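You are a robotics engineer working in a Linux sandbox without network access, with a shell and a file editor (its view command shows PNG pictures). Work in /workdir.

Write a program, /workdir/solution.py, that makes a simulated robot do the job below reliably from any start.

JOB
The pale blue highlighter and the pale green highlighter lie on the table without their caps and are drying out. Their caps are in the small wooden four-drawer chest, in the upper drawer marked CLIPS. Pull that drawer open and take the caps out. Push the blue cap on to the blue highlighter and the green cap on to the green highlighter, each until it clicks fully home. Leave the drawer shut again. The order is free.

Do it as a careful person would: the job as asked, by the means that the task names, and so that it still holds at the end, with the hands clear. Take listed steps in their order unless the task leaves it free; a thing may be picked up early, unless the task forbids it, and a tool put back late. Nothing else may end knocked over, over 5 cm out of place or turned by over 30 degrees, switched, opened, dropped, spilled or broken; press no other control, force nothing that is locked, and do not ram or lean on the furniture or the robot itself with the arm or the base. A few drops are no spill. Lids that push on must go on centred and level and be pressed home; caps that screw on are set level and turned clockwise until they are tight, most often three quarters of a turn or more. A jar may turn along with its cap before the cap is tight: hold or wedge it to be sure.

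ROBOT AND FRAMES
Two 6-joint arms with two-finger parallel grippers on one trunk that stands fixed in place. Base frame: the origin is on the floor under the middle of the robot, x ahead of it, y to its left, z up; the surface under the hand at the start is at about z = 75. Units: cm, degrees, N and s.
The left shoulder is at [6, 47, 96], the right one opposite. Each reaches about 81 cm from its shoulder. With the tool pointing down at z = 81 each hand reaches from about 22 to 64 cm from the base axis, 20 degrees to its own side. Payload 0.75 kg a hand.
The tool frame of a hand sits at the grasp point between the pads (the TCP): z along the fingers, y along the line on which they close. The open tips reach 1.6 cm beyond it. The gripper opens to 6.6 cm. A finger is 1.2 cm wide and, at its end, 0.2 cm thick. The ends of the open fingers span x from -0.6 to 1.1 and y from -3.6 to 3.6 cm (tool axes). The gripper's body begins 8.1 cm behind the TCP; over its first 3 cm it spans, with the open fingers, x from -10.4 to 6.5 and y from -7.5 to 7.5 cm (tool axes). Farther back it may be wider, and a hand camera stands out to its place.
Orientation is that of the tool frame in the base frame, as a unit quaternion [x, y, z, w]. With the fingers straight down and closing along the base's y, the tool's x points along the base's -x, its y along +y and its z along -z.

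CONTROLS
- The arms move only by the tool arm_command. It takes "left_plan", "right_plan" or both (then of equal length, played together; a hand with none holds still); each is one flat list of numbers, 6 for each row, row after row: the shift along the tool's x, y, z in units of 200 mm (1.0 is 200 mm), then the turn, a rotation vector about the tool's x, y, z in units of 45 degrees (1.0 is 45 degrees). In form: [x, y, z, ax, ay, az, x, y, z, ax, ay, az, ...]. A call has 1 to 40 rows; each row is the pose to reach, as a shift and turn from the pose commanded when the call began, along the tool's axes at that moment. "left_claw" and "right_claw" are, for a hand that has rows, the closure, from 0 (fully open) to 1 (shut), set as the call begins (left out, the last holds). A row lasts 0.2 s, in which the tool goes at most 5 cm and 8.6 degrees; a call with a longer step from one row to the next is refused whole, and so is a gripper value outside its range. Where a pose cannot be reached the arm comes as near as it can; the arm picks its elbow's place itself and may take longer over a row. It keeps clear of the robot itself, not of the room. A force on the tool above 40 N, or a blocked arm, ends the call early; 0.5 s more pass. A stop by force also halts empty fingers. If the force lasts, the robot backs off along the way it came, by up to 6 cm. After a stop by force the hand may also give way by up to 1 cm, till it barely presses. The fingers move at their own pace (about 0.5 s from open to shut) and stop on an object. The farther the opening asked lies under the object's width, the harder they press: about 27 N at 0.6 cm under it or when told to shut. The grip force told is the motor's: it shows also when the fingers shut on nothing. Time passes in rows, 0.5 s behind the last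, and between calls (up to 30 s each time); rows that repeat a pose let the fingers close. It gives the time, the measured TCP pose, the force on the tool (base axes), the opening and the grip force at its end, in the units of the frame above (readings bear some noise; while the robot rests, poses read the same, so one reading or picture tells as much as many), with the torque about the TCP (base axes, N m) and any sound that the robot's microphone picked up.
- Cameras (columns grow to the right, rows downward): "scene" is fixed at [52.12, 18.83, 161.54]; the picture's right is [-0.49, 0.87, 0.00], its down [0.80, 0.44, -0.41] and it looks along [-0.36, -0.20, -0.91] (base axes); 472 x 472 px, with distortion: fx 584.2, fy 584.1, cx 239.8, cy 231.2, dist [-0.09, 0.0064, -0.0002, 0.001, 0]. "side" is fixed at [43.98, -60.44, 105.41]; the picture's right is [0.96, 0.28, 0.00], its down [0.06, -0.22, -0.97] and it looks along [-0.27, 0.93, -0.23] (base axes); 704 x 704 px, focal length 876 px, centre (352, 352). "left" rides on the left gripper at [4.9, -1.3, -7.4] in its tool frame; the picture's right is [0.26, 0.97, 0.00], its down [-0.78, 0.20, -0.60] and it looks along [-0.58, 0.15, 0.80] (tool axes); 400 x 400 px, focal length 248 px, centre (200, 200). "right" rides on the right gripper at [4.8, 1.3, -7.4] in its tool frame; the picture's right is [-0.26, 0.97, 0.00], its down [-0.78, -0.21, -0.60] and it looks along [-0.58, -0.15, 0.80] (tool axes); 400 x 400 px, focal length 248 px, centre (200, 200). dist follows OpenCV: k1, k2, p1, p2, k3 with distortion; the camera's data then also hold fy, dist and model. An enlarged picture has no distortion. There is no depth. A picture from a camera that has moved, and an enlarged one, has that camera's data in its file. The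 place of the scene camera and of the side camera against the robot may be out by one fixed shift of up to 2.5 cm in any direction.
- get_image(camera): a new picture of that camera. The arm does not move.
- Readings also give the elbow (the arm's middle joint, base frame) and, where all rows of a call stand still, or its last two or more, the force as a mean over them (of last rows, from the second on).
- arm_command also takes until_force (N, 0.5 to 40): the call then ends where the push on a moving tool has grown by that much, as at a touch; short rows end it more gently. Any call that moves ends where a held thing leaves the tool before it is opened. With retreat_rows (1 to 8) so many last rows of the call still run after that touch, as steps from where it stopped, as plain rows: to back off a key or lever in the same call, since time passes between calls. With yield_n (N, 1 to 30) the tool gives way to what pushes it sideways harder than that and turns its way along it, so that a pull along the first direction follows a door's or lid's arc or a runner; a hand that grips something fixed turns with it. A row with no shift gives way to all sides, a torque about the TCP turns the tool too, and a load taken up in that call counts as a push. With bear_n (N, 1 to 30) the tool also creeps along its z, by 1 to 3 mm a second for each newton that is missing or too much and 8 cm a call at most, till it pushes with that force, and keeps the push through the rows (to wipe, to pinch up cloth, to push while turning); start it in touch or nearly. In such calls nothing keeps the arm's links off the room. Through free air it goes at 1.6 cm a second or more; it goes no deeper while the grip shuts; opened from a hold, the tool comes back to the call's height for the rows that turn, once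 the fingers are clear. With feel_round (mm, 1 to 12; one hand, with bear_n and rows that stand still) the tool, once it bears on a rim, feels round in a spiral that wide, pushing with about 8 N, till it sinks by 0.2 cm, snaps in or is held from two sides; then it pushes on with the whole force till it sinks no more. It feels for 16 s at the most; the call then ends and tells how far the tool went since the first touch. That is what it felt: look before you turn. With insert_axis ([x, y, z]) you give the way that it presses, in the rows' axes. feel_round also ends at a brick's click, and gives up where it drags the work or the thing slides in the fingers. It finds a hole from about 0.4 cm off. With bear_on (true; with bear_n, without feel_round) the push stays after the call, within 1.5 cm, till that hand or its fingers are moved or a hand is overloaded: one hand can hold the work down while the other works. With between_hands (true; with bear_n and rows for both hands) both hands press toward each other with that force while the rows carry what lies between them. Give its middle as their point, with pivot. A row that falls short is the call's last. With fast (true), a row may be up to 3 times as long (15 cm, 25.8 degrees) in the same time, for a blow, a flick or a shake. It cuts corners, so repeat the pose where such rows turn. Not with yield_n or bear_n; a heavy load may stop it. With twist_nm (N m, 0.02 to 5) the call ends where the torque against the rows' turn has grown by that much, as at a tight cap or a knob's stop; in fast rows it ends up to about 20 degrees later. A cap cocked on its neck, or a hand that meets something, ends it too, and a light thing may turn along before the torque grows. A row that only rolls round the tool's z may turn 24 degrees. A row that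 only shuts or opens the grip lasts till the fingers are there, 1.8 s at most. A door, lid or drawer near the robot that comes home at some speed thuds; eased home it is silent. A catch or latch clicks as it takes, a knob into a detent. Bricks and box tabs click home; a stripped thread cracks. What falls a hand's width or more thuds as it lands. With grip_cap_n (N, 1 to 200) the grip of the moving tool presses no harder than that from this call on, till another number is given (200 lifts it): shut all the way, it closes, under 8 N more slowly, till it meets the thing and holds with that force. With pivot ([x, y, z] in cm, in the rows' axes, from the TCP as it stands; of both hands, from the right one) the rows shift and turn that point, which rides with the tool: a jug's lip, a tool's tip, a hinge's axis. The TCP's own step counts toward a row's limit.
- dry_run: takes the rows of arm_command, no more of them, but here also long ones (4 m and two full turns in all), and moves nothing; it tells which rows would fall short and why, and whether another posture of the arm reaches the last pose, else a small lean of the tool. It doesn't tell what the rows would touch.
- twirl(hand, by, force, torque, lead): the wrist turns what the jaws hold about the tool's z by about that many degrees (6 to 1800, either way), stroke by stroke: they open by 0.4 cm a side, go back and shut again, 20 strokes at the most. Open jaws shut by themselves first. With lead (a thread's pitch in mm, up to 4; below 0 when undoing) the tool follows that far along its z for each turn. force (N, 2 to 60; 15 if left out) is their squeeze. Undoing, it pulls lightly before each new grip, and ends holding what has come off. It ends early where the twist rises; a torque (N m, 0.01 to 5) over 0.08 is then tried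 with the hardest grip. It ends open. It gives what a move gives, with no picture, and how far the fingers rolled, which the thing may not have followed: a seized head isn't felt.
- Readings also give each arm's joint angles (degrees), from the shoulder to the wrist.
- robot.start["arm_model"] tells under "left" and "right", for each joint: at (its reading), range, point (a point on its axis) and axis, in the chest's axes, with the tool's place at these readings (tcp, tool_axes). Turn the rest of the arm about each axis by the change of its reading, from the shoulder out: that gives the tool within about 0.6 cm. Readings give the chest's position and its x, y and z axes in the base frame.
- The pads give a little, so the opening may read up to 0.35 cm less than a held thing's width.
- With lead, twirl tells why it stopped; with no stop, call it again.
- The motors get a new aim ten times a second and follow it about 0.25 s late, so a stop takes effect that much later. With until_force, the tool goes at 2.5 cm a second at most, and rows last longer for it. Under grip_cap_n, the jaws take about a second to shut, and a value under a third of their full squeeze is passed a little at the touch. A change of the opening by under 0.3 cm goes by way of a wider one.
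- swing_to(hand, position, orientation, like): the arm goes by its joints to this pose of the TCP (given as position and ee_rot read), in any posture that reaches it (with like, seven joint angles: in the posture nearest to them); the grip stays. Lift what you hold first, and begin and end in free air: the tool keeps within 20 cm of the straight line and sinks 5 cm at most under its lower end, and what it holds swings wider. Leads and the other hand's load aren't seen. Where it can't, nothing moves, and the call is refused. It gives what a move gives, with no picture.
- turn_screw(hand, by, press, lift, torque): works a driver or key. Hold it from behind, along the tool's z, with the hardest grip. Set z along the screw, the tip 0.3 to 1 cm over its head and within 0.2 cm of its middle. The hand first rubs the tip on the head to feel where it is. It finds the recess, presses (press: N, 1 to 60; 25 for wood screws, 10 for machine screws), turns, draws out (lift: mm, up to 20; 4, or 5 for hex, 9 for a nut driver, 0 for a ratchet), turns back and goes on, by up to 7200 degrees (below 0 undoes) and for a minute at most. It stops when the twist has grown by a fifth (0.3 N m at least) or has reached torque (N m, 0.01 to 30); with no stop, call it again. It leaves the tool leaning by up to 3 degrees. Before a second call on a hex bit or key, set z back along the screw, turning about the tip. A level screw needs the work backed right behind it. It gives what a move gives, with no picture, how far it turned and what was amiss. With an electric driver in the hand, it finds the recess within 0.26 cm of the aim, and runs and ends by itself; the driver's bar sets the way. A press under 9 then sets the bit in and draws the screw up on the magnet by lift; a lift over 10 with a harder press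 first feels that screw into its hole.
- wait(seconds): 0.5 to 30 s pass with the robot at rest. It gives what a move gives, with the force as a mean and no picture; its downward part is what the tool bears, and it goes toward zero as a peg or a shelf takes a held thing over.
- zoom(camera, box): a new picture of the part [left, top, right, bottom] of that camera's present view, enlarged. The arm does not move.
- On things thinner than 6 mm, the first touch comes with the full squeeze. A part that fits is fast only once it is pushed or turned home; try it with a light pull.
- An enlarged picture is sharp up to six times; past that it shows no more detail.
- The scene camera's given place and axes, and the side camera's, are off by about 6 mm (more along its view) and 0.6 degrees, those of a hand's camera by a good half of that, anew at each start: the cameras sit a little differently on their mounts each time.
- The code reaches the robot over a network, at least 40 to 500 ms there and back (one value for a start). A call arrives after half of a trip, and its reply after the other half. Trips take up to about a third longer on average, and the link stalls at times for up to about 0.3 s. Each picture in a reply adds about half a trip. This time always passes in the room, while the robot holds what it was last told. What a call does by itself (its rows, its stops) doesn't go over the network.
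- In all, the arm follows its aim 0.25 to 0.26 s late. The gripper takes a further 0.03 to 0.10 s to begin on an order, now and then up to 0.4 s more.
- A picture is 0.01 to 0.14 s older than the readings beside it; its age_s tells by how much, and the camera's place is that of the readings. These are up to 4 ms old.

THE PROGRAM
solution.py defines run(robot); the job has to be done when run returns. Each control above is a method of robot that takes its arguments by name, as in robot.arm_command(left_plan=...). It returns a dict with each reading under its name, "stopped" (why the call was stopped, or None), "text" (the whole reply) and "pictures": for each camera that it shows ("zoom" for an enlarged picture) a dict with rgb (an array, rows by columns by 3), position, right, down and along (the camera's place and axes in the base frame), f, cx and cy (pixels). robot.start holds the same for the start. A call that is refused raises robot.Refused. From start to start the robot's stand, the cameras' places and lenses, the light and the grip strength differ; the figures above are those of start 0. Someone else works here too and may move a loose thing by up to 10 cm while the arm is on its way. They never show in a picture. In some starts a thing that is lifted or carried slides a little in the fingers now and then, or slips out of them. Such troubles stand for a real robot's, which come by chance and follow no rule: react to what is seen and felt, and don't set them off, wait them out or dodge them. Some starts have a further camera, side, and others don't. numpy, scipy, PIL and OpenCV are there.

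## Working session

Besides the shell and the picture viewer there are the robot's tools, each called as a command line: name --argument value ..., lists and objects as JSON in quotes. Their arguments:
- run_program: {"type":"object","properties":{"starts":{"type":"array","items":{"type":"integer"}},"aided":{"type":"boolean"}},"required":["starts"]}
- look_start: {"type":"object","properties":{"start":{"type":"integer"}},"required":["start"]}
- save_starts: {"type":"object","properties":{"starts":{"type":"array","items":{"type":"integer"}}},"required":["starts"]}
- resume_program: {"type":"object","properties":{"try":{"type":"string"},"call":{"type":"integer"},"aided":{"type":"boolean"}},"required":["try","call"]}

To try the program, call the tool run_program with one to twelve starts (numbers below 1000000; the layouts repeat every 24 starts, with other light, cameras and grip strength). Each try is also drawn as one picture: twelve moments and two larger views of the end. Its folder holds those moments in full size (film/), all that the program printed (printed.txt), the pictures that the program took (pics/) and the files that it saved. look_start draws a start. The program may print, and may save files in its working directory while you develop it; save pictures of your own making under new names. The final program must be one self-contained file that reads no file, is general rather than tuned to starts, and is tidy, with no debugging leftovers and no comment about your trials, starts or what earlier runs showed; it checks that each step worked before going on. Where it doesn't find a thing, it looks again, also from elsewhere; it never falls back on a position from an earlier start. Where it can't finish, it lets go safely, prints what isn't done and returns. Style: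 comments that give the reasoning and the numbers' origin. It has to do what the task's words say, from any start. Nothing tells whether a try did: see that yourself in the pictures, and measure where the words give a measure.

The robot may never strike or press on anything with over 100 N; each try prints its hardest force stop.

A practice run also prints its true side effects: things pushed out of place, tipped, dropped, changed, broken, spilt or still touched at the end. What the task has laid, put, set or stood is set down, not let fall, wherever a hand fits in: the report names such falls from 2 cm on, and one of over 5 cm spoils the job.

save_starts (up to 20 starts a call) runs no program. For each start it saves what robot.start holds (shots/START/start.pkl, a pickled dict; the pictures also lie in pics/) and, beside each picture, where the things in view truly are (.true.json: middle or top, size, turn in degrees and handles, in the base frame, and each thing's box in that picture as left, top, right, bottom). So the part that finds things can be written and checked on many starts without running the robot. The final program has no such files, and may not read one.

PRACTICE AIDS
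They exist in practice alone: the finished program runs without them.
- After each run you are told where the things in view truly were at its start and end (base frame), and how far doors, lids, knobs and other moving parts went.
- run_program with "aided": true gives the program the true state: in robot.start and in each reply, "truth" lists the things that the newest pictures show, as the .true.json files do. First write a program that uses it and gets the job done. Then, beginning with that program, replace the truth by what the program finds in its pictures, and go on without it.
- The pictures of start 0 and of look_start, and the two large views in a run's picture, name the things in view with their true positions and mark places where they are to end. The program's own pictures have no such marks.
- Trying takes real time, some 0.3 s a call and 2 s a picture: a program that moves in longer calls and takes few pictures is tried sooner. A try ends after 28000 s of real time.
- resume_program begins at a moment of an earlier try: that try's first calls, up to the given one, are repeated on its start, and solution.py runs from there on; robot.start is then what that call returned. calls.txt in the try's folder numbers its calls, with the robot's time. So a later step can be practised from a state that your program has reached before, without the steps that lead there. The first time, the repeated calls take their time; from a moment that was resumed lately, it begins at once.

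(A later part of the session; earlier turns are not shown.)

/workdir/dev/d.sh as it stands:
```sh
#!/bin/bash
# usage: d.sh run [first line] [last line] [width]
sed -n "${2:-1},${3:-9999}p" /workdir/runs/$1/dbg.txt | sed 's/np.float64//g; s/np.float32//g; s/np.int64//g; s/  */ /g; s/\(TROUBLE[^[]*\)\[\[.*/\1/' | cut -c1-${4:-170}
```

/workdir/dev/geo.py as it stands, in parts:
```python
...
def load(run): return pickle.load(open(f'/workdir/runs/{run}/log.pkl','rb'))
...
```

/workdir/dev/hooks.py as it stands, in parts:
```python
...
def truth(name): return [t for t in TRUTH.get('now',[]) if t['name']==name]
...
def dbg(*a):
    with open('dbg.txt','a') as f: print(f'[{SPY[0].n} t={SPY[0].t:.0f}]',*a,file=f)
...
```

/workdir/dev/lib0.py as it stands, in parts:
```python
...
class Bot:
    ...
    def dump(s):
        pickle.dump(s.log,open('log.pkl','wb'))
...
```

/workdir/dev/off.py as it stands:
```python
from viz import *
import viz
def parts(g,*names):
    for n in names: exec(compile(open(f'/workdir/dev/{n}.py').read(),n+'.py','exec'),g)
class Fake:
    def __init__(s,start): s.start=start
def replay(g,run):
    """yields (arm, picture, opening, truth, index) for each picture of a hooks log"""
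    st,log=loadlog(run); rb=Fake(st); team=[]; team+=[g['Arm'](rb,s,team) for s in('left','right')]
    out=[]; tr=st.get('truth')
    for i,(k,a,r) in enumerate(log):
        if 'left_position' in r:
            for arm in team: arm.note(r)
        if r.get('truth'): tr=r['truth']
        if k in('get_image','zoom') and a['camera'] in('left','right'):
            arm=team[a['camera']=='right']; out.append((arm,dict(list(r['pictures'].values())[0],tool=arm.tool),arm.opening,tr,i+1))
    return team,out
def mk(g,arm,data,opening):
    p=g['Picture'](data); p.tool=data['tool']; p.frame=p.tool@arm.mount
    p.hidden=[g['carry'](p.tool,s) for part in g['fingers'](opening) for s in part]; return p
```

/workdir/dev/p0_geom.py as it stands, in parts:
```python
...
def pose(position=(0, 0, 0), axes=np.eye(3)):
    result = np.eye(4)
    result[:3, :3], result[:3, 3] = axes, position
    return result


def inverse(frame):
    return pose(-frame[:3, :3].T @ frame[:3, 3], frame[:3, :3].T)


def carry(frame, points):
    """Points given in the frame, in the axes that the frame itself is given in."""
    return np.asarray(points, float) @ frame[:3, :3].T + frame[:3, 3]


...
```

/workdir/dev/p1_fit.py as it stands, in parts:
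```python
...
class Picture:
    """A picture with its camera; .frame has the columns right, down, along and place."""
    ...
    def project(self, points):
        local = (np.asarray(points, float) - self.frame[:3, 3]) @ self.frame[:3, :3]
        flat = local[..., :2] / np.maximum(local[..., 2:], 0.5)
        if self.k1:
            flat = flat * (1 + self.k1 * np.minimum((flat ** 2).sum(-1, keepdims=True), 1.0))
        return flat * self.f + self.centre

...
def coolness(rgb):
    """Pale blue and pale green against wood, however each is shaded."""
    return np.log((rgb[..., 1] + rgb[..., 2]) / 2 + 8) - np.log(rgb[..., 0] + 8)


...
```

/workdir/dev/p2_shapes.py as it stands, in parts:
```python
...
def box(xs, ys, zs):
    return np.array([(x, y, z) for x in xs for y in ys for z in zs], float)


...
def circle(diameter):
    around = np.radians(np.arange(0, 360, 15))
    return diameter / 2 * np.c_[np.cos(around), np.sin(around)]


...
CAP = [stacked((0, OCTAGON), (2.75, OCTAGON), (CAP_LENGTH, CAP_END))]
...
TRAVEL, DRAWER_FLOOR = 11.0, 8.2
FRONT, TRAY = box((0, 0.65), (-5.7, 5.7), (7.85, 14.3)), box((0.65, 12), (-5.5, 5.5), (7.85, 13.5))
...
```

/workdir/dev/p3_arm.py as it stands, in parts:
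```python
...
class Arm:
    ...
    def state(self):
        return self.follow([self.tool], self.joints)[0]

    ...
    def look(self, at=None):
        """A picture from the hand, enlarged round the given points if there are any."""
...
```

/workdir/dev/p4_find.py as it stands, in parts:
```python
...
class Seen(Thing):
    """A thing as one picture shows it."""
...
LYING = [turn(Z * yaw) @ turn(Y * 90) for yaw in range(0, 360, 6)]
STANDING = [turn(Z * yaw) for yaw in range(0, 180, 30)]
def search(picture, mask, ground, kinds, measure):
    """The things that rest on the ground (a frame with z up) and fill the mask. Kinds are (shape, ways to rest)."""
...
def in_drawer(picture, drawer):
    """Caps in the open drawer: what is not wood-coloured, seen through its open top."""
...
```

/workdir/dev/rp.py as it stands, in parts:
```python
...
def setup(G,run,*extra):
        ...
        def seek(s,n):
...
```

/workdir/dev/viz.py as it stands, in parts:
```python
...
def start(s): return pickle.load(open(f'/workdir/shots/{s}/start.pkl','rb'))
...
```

```bash
cd /workdir/dev; ./d.sh 031_start122 1 400 170 | grep -v "miss\|travel\|table\|joint\|track" | head -90
```

```text
[21 t=24] chest [44.24 17.73 75.23 1.95 -1.12 -0.61] 0.0 0.99
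[23 t=24] CLIPS [0.74 0.51]
[26 t=29] chest [44.19 17.38 75.34 1.8 -0.95 -0.77] 0.06 0.97
[29 t=32] chest [44.15 17.3 75.29 1.77 -0.75 -1.04] 0.07 0.96
[32 t=35] chest [44.07 17.21 75.26 1.87 -0.62 -1.07] 0.07 0.97
[35 t=38] chest [44.07 17.15 75.23 1.87 -0.65 -1.1 ] 0.07 0.98
[38 t=45] slid [-10.89 0.02 0.06 -0.34 -0.47 -0.1 ] 1.41
[42 t=51] chest [44.33 17.07 75.66 1.5 -1.55 -1.02] 10.95 1.0
[45 t=56] grip right (((0.0), (30.0), (0.0)), (0.74)) 3.4
[48 t=64] realign [(array([ 1.81, -3.07, 0.78]), (1.0), (77), (-0.02)), (array([ 1.81, -3. , 0.95]), (0.97), (76), (-0.02)), (array([ 1.81, -3.06, 0.82]), (1.0), (76), (-
[62 t=79] shut 1.37
[65 t=82] held right [ 0.01 0.02 -0.11 0.25 -1.23 -0.2 ] [0.86 0.87 0.48 0.49 0.56] [271]
[68 t=99] chest [43.9 17.83 75.16 1.75 -0.69 -1.31] 10.91 0.9
[69 t=99] cap [ 7.51 -0.24 9.85] [-0.02 -0.03 1. ] 1.0 0.01
[69 t=99] cap [ 7.4 -4.03 10.22] [-0.02 -0.02 1. ] 1.0 -0.27
[70 t=99] examine [ 0.08 -0.08 -0.25] [-0.01 -0.03 1. ] -90 [0.89 0.87 0.61 0.6 0.51 0.45 0.43 0.37 0.92]
[70 t=99] grip left (((180.0), (15.0), (-14.0)), (0.48)) 3.4
[83 t=120] shut 1.37
[86 t=124] held left [-0.09 0.06 -0.07 -0.76 0.24 0.96] [0.77 0.85] [142]
[86 t=124] meet [ -7. -22. 15. 10. 35. 4.]
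[91 t=139] held left [-0.02 -0.02 0.08 0.2 1.58 -1.15] [0.83 0.82] [124]
[92 t=139] held right [-0.03 -0. 0.12 0.98 0.43 1.14] [0.85 0.82] [296]
[93 t=139] greet [-2.83 0.69 -2.2 0.03 -3.37 6.49] [0.79] [265]
[130 t=199] SOUND heard snap
[131 t=200] force 12
[144 t=227] held right [-0.04 0.02 -0.19 -0.15 -3.2 -0.21] [0.88 0.88] [390]
[150 t=237] put 3.0 [ 0.23 0.12 0.12 0.71 -0.26 -0.26]
[156 t=244] laid [-1.59 3.68 -0.51] 3.9731042588596845
[159 t=250] grip right (((0.0), (30.0), (0.0)), (0.72)) 3.4
[162 t=256] realign [(array([ 1.74, -1.52, 0.96]), (0.99), (77), (-0.02)), (array([ 1.74, -1.52, 0.98]), (0.99), (76), (-0.02)), (array([ 1.77, -1.39, 0.57]), (0.93), (73
[176 t=271] shut 1.37
[179 t=274] held right [-0.01 0.06 0.01 0.43 -2.26 1.32] [0.88 0.87 0.53 0.56 0.51] [288]
[182 t=286] chest [43.94 17.68 75.07 1.47 -0.68 -1.61] 10.91 0.9
[186 t=293] held right [ 0. -0.01 -0.03 0.36 -0.59 -0.13] [0.86 0.88] [288]
[191 t=301] put 2.4 [-0.03 -0.07 0.09 0.19 0.02 -0.07]
[215 t=347] chest [44.43 17.08 75.7 1.44 -1.61 -1.05] 10.99 1.0
[218 t=350] chest [44.34 17.02 75.64 1.52 -1.5 -1.06] 10.99 1.0
[221 t=353] chest [44.31 16.92 75.63 1.68 -1.55 -1.18] 10.99 1.0
[224 t=355] chest [44.3 16.86 75.55 1.58 -1.49 -1.22] 10.99 1.0
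[227 t=366] slid [11.03 -0.25 -0.1 -0.37 0.72 0.5 ] 1.41
[231 t=371] chest [44.23 17.1 75.29 1.71 -0.77 -0.41] 0.02 0.97
[240 t=388] TROUBLE the green cap was not found 
[245 t=395] grip right (((0.0), (30.0), (0.0)), (0.71)) 3.4
[248 t=400] realign [(array([ 1.45, -1.91, 1.04]), (0.98), (87), (0.0)), (array([ 1.45, -1.91, 1.04]), (0.98), (87), (0.0)), (array([ 1.45, -1.9 , 1.08]), (0.97), (87), (
[262 t=415] shut 1.37
[265 t=418] held right [-0.08 0.06 0.02 0.91 -1.3 1.54] [0.86 0.84 0.5 0.4 0.5 ] [293]
[268 t=434] chest [44.23 17.16 75.37 1.85 -0.98 -0.19] 0.02 0.98
[271 t=437] chest [44.16 17.07 75.29 1.8 -0.77 -0.28] 0.03 0.97
[274 t=440] chest [44.17 17.01 75.26 1.91 -0.71 -0.44] 0.03 0.97
[277 t=442] chest [44.12 16.94 75.24 1.82 -0.71 -0.46] 0.02 0.97
[280 t=450] slid [-10.89 -0.1 0.03 -0.1 -0.35 -0.51] 1.41
[284 t=456] chest [44.45 16.83 75.69 1.56 -1.62 -0.31] 10.97 1.0
[287 t=461] chest [43.99 17.6 75.14 1.75 -0.68 -0.69] 10.93 0.88
[291 t=467] held right [ 0.01 -0.02 0. 0.59 -0.07 -0.24] [0.87 0.84] [292]
[296 t=475] put 2.4 [-0.13 -0. -0.01 0.13 0.11 0.23]
[320 t=519] chest [44.42 16.86 75.69 1.39 -1.56 -0.38] 10.97 1.0
[323 t=522] chest [44.4 16.79 75.66 1.51 -1.57 -0.34] 10.97 1.0
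[326 t=525] chest [44.35 16.73 75.61 1.61 -1.52 -0.4 ] 10.97 1.0
[329 t=528] chest [44.34 16.65 75.58 1.58 -1.58 -0.46] 10.97 1.0
[332 t=538] slid [11.01 -0.13 -0.07 -0.09 0.47 0.34] 1.41
[336 t=544] chest [44.31 16.95 75.29 1.76 -0.87 0.28] 0.01 0.97
[340 t=549] examine [-0.39 0.01 0.54] [ 0.02 1. -0.02] 178 [0.64 0.68 0.65 0.57 0.6 0.39 0.65 0.62]
[346 t=561] TROUBLE the green cap was not found 
[366 t=594] chest [44.34 16.99 75.34 1.69 -0.81 0.25] 0.02 0.97
[369 t=597] chest [44.32 16.92 75.24 1.66 -0.67 0.11] 0.02 0.95
[372 t=599] chest [44.26 16.86 75.22 1.73 -0.53 0.07] 0.01 0.95
[375 t=602] chest [44.2 16.83 75.2 1.79 -0.51 0.06] 0.01 0.95
[378 t=610] slid [-10.94 -0.19 0.05 -0.05 -0.14 -0.25] 1.41
[382 t=615] chest [44.44 16.73 75.69 1.52 -1.55 -0.07] 10.94 1.0
[387 t=624] chest [44.05 17.51 75.15 1.78 -0.74 -0.23] 10.92 0.89
[403 t=654] TROUBLE the green cap was not found 
[408 t=663] chest [44.52 16.77 75.72 1.53 -1.65 0.07] 10.96 1.0
[411 t=666] chest [44.42 16.67 75.65 1.55 -1.49 0.01] 10.97 1.0
[414 t=669] chest [44.4 16.59 75.6 1.5 -1.55 -0.04] 10.96 1.0
[417 t=671] chest [44.38 16.55 75.58 1.46 -1.64 0.01] 10.96 1.0
[420 t=682] slid [11.03 0.01 -0.07 -0.31 0.72 0.28] 1.41
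[424 t=687] chest [44.34 16.84 75.31 1.81 -0.87 0.62] 0.01 0.98
[436 t=710] TROUBLE there is no free way for the left arm 
[437 t=710] TROUBLE the robot refused a call (it found no way there; nothing moved) 
[438 t=710] TROUBLE the robot refused a call (it found no way there; nothing moved) 
[439 t=710] TROUBLE the robot refused a call (it found no way there; nothing moved) 
[440 t=710] TROUBLE the robot refused a call (it found no way there; nothing moved) 
[441 t=710] TROUBLE the robot refused a call (it found no way there; nothing moved) 
[442 t=710] TROUBLE the robot refused a call (it found no way there; nothing moved) 
```

```bash
cd /workdir/dev; cat > t45.py <<'E'
from rp import *
G=globals(); j,rb,log=setup(G,sys.argv[1]); ims=[]
for n in map(int,sys.argv[2:]):
    rb.seek(n); j.left.still=True
    p=j.left.look(carry(j.drawer,TRAY))
    image = coolness(cv2.GaussianBlur(p.rgb, (0, 0), 1.2))
    inside = p.mask([carry(j.drawer, box((0.7, TRAVEL), (-5.1, 5.1), (13.5,)))]) & ~p.mask(p.hidden, 3)
    mask = inside & (image > np.median(image[inside]) + 0.17)
    old=Seen.__init__
    def spy(s,*a): old(s,*a); print('   tried',carry(inverse(j.drawer),s.middle),s.frame[:3,2],round(s.share,2),s.seen,s.whole)
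    Seen.__init__=spy
    print(n,np.median(image[inside]),image[inside].max(),mask.sum(),len(in_drawer(p,j.drawer))); Seen.__init__=old
    a=p.rgb[...,::-1].astype(np.uint8); b=cv2.applyColorMap(np.clip((image+.8)*255,0,255).astype(np.uint8),cv2.COLORMAP_JET); c=np.dstack([inside*80+mask*175]*3).astype(np.uint8)
    ims.append(np.hstack([a,b,c]))
cv2.imwrite('/workdir/pics/m.png',np.vstack(ims))
E
python3 t45.py 031_start122 69 183 288; ./d.sh 031_start122 1 600 170 | tail -32 | head -27
```

```text
   tried [ 7.49 -0.28 10.12] [-0.01 -0.03  1.  ] 0.58 48 True
   tried [ 7.43 -0.22 10.17] [-0.   -0.03  1.  ] 0.56 48 True
   tried [ 7.51 -0.24  9.85] [-0.02 -0.03  1.  ] 1.0 47 True
   tried [ 7.54 -0.27  9.79] [-0.02 -0.03  1.  ] 0.98 47 True
   tried [ 7.54 -0.3   9.88] [-0.02 -0.04  1.  ] 0.48 48 True
   tried [ 7.57 -0.34  9.76] [-0.01 -0.04  1.  ] 0.6 48 True
   tried [ 8.08 -5.    8.88] [-0.55  0.83  0.02] 0.45 51 True
   tried [ 8.11 -5.04  8.95] [ 0.55 -0.84 -0.02] 0.47 51 True
   tried [ 7.43 -4.1  10.41] [ 0.   -0.03  1.  ] 0.66 47 True
   tried [ 7.69 -4.24  9.68] [-0.   -0.01  1.  ] 0.5 44 True
   tried [ 7.4  -4.03 10.22] [-0.02 -0.02  1.  ] 1.0 46 True
   tried [ 7.42 -4.06 10.17] [-0.01 -0.03  1.  ] 1.0 46 True
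   tried [ 7.45 -4.13 10.07] [-0.01 -0.03  1.  ] 1.0 46 True
   tried [ 7.51 -4.24 10.12] [-0.   -0.04  1.  ] 0.67 46 True
   tried [ 8.13 -5.09  8.45] [-0.55  0.83  0.11] 0.49 49 True
   tried [ 8.11 -5.04  8.94] [ 0.55 -0.84 -0.03] 0.47 51 True
69 -0.4373083 0.074828625 4084 2
183 -0.45104742 -0.042962074 1070 0
288 -0.4446268 -0.04308033 1325 0
[394 t=636] table right 4 False [46.44 -6.81 76. ] [-0.1 1. 0.01] 0.87 47 -0.22
[394 t=636] travel right 3.0 [(14.1)]
[397 t=643] table right 1 False [37.74 -7.49 76.11] [0.01 1. 0. ] 0.95 66 0.01
[397 t=643] travel right 3.0 [(16.1)]
[400 t=648] travel right 3.0 [(22.0)]
[403 t=654] table right 1 True [ 51.61 -64.1 75.59] [-0.99 0.14 0.01] 0.74 19 -0.03
[403 t=654] TROUBLE the green cap was not found 
[405 t=658] travel left 3.0 [(5.5)]
[408 t=663] chest [44.52 16.77 75.72 1.53 -1.65 0.07] 10.96 1.0
[411 t=666] chest [44.42 16.67 75.65 1.55 -1.49 0.01] 10.97 1.0
[414 t=669] chest [44.4 16.59 75.6 1.5 -1.55 -0.04] 10.96 1.0
[417 t=671] chest [44.38 16.55 75.58 1.46 -1.64 0.01] 10.96 1.0
[420 t=682] slid [11.03 0.01 -0.07 -0.31 0.72 0.28] 1.41
[424 t=687] chest [44.34 16.84 75.31 1.81 -0.87 0.62] 0.01 0.98
[424 t=687] travel left 3.0 [(4.4)]
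[427 t=693] travel left 3.0 [(10.9)]
[430 t=697] table left 1 False [37.91 -8.64 75.73] [-0.07 1. 0. ] 0.93 42 0.01
[430 t=697] table left 4 False [47.27 -7.9 75.44] [-0.12 0.99 0.03] 1.0 28 -0.11
[430 t=697] travel left 3.0 [(11.1)]
[433 t=702] table left 1 False [38.28 -8.7 75.66] [ 0.09 -1. -0.04] 1.0 46 0.02
[433 t=702] table left 4 False [47.69 -8.1 75.61] [-0.12 0.99 0.01] 1.0 34 -0.11
[433 t=702] travel right -1.7 [(-1.4)]
[436 t=710] table right 1 False [35.94 -7.21 76.24] [-0.03 1. -0.01] 1.0 57 0.03
[436 t=710] table right 4 False [45.38 -7.42 75.96] [-0.04 1. -0.01] 1.0 48 -0.23
[436 t=710] travel left -0.8 [(-1.8), (-1.6)]
[436 t=710] TROUBLE there is no free way for the left arm 
[437 t=710] TROUBLE the robot refused a call (it found no way there; nothing moved) 
```

View /workdir/pics/m.png

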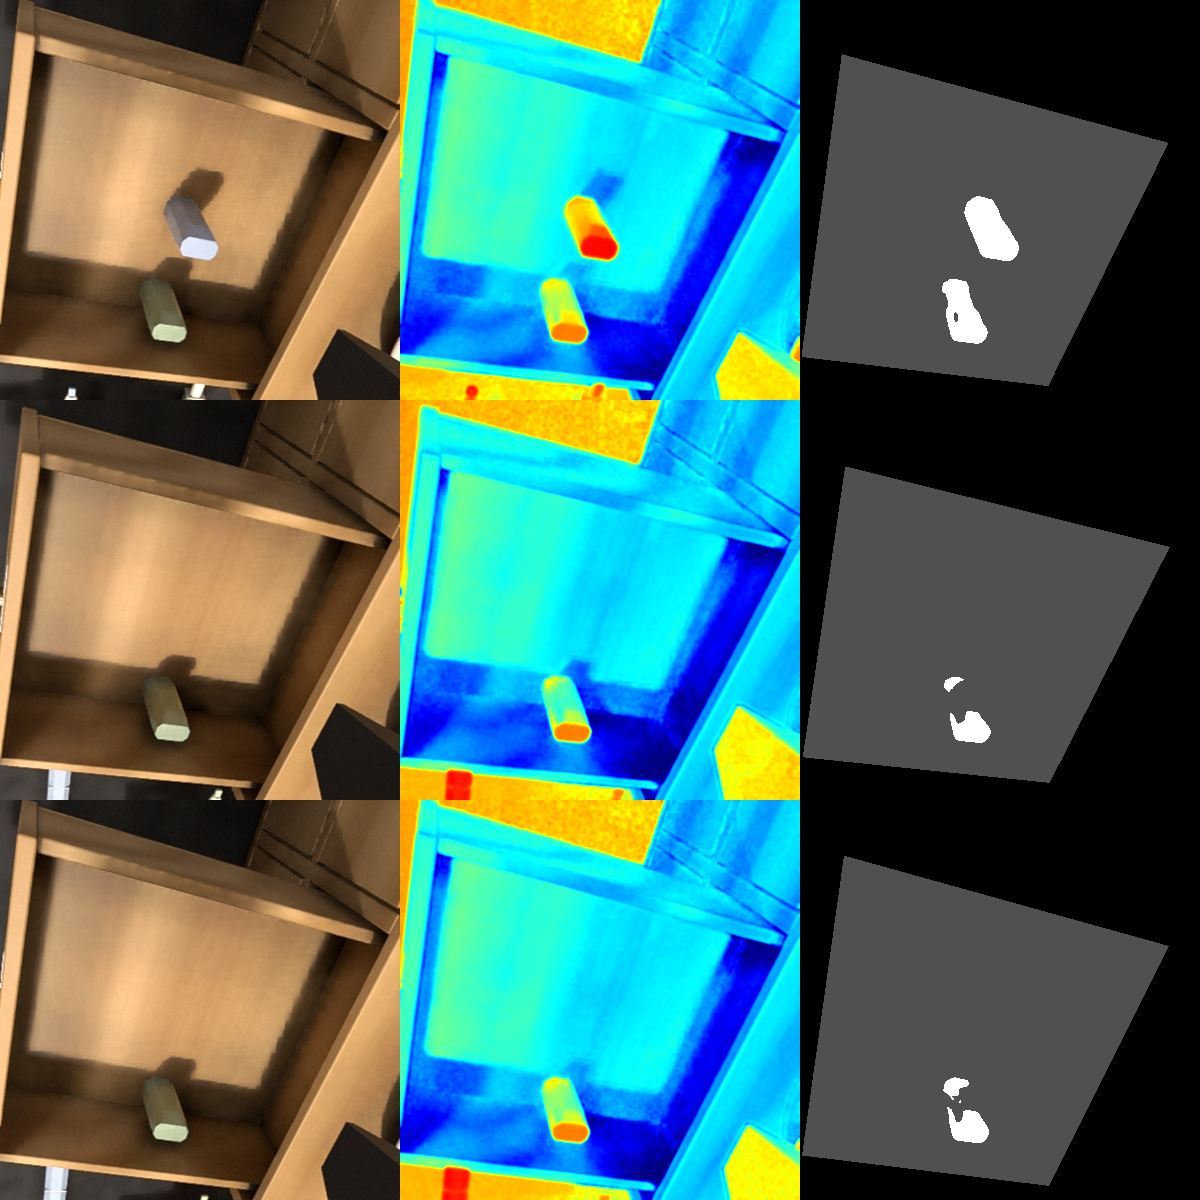

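```bash
cd /workdir/dev; cat > t46.py <<'E'
# all logged drawer zooms: how well caps fill the mask under different rules
from rp import *
import glob,re
G=globals(); rows=[]; keep=[]
for d in sorted(sum([glob.glob('/workdir/runs/'+a) for a in sys.argv[1:]],[])):
    run_=d.split('/')[-1]
    if not os.path.exists(d+'/state.pkl'): continue
    j,rb,log=setup(G,run_); txt=open(d+'/dbg.txt').read(); S=pickle.load(open(d+'/state.pkl','rb'))
    for m in re.finditer(r'\[(\d+) t=\d+\] chest',txt):
        n=int(m.group(1))+1
        if n>len(log) or log[n-1][0]!='zoom' or S[n]['out']<9: continue
        rb.seek(n); j.left.still=True; p=j.left.look(carry(j.drawer,TRAY))
        caps=[t for t in truth('highlighter cap') if 83<t['centre'][2]<86.5]
        keep.append((run_,n,p.rgb.astype(np.uint8),p.frame,p.f,p.centre,p.hidden,j.drawer,len(caps)))
pickle.dump(keep,open('/tmp/drawers.pkl','wb')); print(len(keep))
E
python3 t46.py '02[3-9]_*' '03*'; ls /workdir/runs/031_start112/film | head -20
```

```text
00_0s.png
01_24s.png
02_47s.png
03_74s.png
04_107s.png
05_137s.png
06_179s.png
07_232s.png
08_300s.png
09_382s.png
10_481s.png
11_573s.pngTraceback (most recent call last):
  File "/workdir/dev/t46.py", line 8, in <module>
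    j,rb,log=setup(G,run_); txt=open(d+'/dbg.txt').read(); S=pickle.load(open(d+'/state.pkl','rb'))
                                ~~~~^^^^^^^^^^^^^^
FileNotFoundError: [Errno 2] No such file or directory: '/workdir/runs/023_start8/dbg.txt'
```

View /workdir/runs/031_start112/film.png

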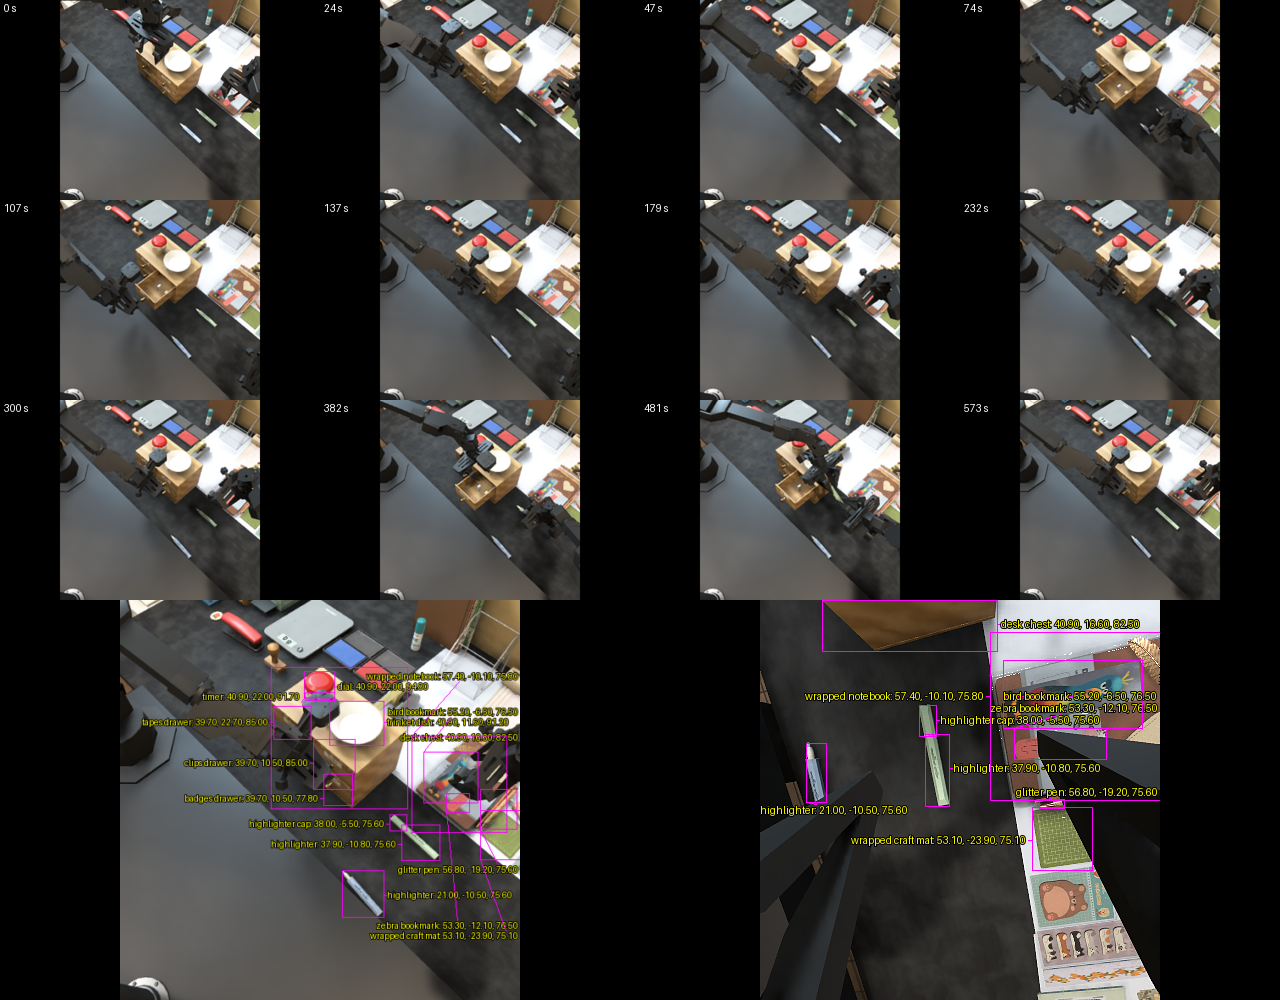

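```bash
cd /workdir/dev; sed -i "s|if not os.path.exists(d+'/state.pkl'): continue|if not (os.path.exists(d+'/state.pkl') and os.path.exists(d+'/dbg.txt')): continue|" t46.py; python3 t46.py '02[3-9]_*' '03*'; cat > t47.py <<'E'
from rp import *
G=globals(); j,rb,log=setup(G,'030_start102'); ims=[]
import glob
for f in sorted(glob.glob('/workdir/shots/*/start.pkl'))[:40]:
    st=pickle.load(open(f,'rb'))
    if 'side' in st['pictures']:
        for cam in('scene','side'):
            p=Picture(st['pictures'][cam]); im=np.ascontiguousarray((255*(p.rgb[...,::-1]/255)**.55).astype(np.uint8))
            for (x,z),c in(((16.5,87),(0,0,255)),((15,86),(0,255,0))):
                for y in range(-40,60,3):
                    q=p.project(np.array([x,y,z])); cv2.circle(im,(int(q[0]),int(q[1])),1,c,-1)
            ims.append(cv2.resize(im,(700,700)))
        print(f,st['pictures']['side']['position'])
    if len(ims)>=4: break
cv2.imwrite('/workdir/pics/m.png',np.vstack([np.hstack(ims[:2]),np.hstack(ims[2:4])]))
E
python3 t47.py
```

```text
133
/workdir/shots/0/start.pkl [ 43.98 -60.44 105.41]
/workdir/shots/1/start.pkl [  40.22 -100.36  112.27]
```

View /workdir/pics/m.png

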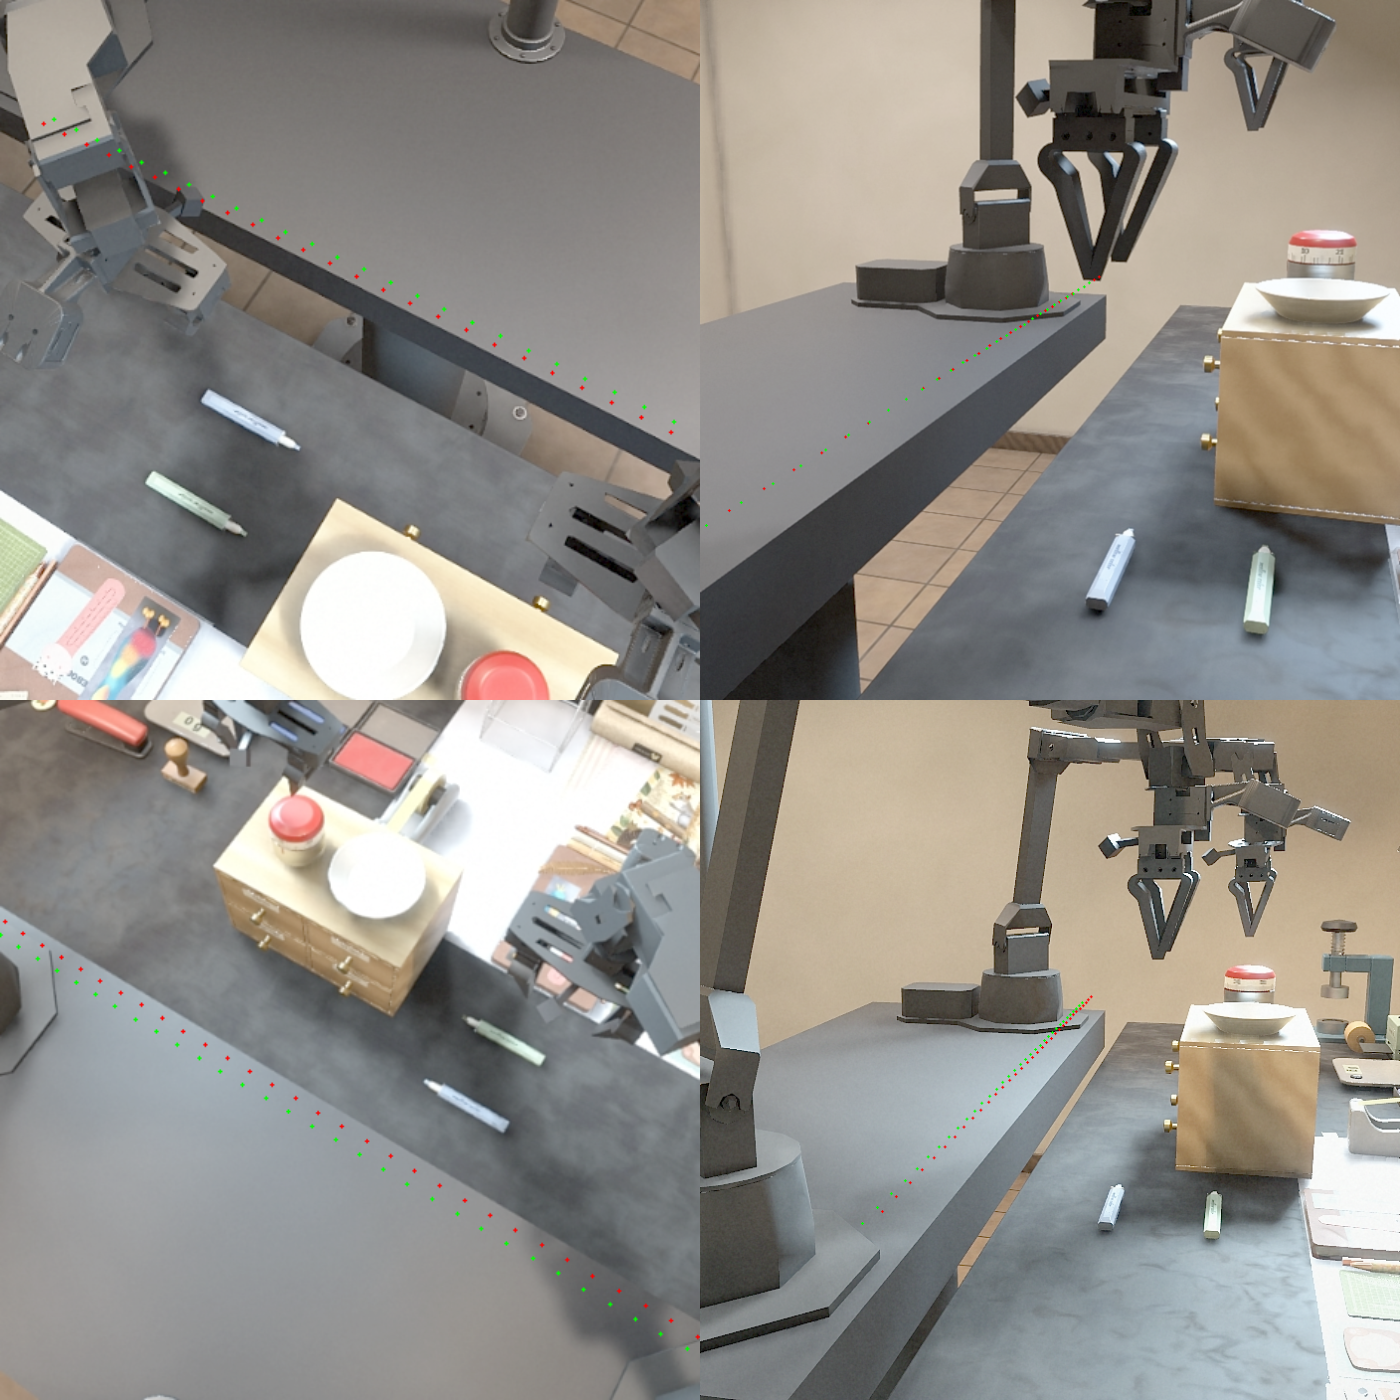

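```bash
cd /workdir/dev; cat > t48.py <<'E'
from rp import *
from scipy.optimize import least_squares
G=globals(); j,rb,log=setup(G,'030_start102')
obs=[(0,'scene',[(200,206),(700,453)]),(0,'side',[(0,583),(405,296)]),(1,'scene',[(0,218),(700,645)]),(1,'side',[(88,698),(405,311)])]
def res(v):
    out=[]
    for s,cam,pts in obs:
        p=Picture(pickle.load(open(f'/workdir/shots/{s}/start.pkl','rb'))['pictures'][cam]); L=p.project(np.array([(v[0],y,v[1]) for y in np.arange(-45,70,.05)]))*700/p.size
        out+=[np.linalg.norm(L-q,axis=1).min() for q in pts]
    return np.array(out)
best=min(((res((x,z))**2).sum(),x,z) for x in np.arange(13,19,.5) for z in np.arange(79,87,.5)); print(best,res(best[1:]))
print(rb.start['arm_model']['left']['point'])
E
python3 t48.py
cat > t49.py <<'E'
# drawer views under a rule for the mask
from rp import *
G=globals(); j,rb,log=setup(G,'030_start102'); D=pickle.load(open('/tmp/drawers.pkl','rb')); import time
def pic(e):
    p=Picture.__new__(Picture); p.rgb=e[2].astype(np.float32); p.frame,p.f,p.centre,p.hidden=e[3:7]; p.k1=0; p.size=len(p.rgb); return p
def rule(p,drawer,th):
    image = coolness(cv2.GaussianBlur(p.rgb, (0, 0), 1.2))
    inside = p.mask([carry(drawer, box((0.7, TRAVEL), (-5.1, 5.1), (13.5,)))])
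    size = int(2.6 * p.f / np.linalg.norm(carry(drawer,(6,0,10))-p.frame[:3,3])) | 1
    around = cv2.morphologyEx(image, cv2.MORPH_OPEN, cv2.getStructuringElement(cv2.MORPH_ELLIPSE, (size, size)))
    return inside&(image-around>th)
for th in map(float,sys.argv[1:]):
    bad=[]; t=time.time(); low=1
    for e in D:
        p=pic(e); caps=search(p,rule(p,e[7],th),e[7]@pose(Z*DRAWER_FLOOR),[(CAP,STANDING),(CAP,LYING)],coolness); caps=[c for c in caps if c.share>.8]
        if len(caps)!=e[8]: bad.append((e[0],e[1],e[8],[(round(c.share,2),round(c.frame[2,2],1)) for c in caps]))
        low=min([low]+[c.share for c in caps])
    print(th,len(bad),bad[:8],round(low,2),round((time.time()-t)/len(D),2),flush=True)
E
python3 t49.py 0.08 0.12 0.16 0.2 0.26 | sed 's/np.float64//g'
```

```text
(np.float64(8812.534726155065), np.float64(13.5), np.float64(79.5)) [ 0.87  0.76 35.18 19.64 33.67 33.31 64.76 27.39]
[[6.0, 47.0, -4.8], [6.0, 47.0, 0.0], [6.0, 47.0, 0.0], [13.75, 37.43, 28.0], [26.26, 21.99, 25.7], [32.51, 14.27, 24.55], [32.42, 14.4, 14.08]]
0.08 3 [('024_start1', 272, 1, []), ('024_start12', 169, 1, []), ('030_start104', 67, 2, [((0.86), (1.0))])] 0.81 0.87
0.12 5 [('024_start9', 169, 1, []), ('025_start1', 198, 1, []), ('025_start13', 90, 2, [((0.81), (1.0))]), ('029_start7', 64, 2, []), ('031_start120', 183, 1, [])] 0.8 0.64
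0.16 10 [('024_start1', 63, 2, []), ('024_start1', 272, 1, []), ('025_start1', 63, 2, []), ('025_start1', 198, 1, []), ('027_start1', 75, 2, [((0.98), (1.0))]), ('027_start1', 346, 1, []), ('028_start1', 65, 2, [((0.98), (1.0))]), ('028_start1', 312, 1, [])] 0.81 0.51
0.2 1 [('028_start1', 65, 2, [((0.98), (1.0))])] 0.82 0.44
0.26 0 [] 0.82 0.4
```

```bash
cd /workdir/dev; cat >> t48.py <<'E'
for z in (81,83.3,85):
    R=np.array([res((x,z)) for x in np.arange(10,22,.25)]); print(z,10+.25*R.argmin(0),R.min(0))
for s in (0,1): st=pickle.load(open(f'/workdir/shots/{s}/start.pkl','rb')); print(st['pictures']['scene']['position'],st['chest position'])
E
python3 t48.py | tail -5
cat > t50.py <<'E'
exec(open('t49.py').read().split('for th in')[0]); ims=[]
for e in D:
    if (e[0],e[1]) in [('024_start1',63),('024_start12',169),('030_start104',67),('031_start120',183),('029_start7',64),('031_start122',183)]:
        p=pic(e); ims.append(np.vstack([e[2][...,::-1]]+[np.dstack([rule(p,e[7],th)*255]*3).astype(np.uint8) for th in(.12,.2,.28)]))
cv2.imwrite('/workdir/pics/m.png',cv2.resize(np.hstack(ims),None,fx=.62,fy=.62,interpolation=cv2.INTER_AREA))
E
python3 t50.py
```

```text
81 [14.25 14.25 12.25 14.75 17.75 17.   12.   17.25] [ 0.52  0.38  0.95  8.46  0.27  0.74 80.5   9.73]
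83.3 [15.5  15.25 15.25 16.   17.25 16.5  12.25 17.75] [  0.92   1.12   1.01   0.5    0.35   0.21 111.76   0.19]
85 [16.25 16.25 17.5  18.25 17.   16.25 12.5  19.  ] [  0.53   0.82   1.54   0.05   0.13   0.24 135.19   0.51]
[ 52.12  18.83 161.54] [-0.01, 0.0, 96.0]
[  2.59  -8.13 163.78] [0.02, 0.01, 95.99]
```

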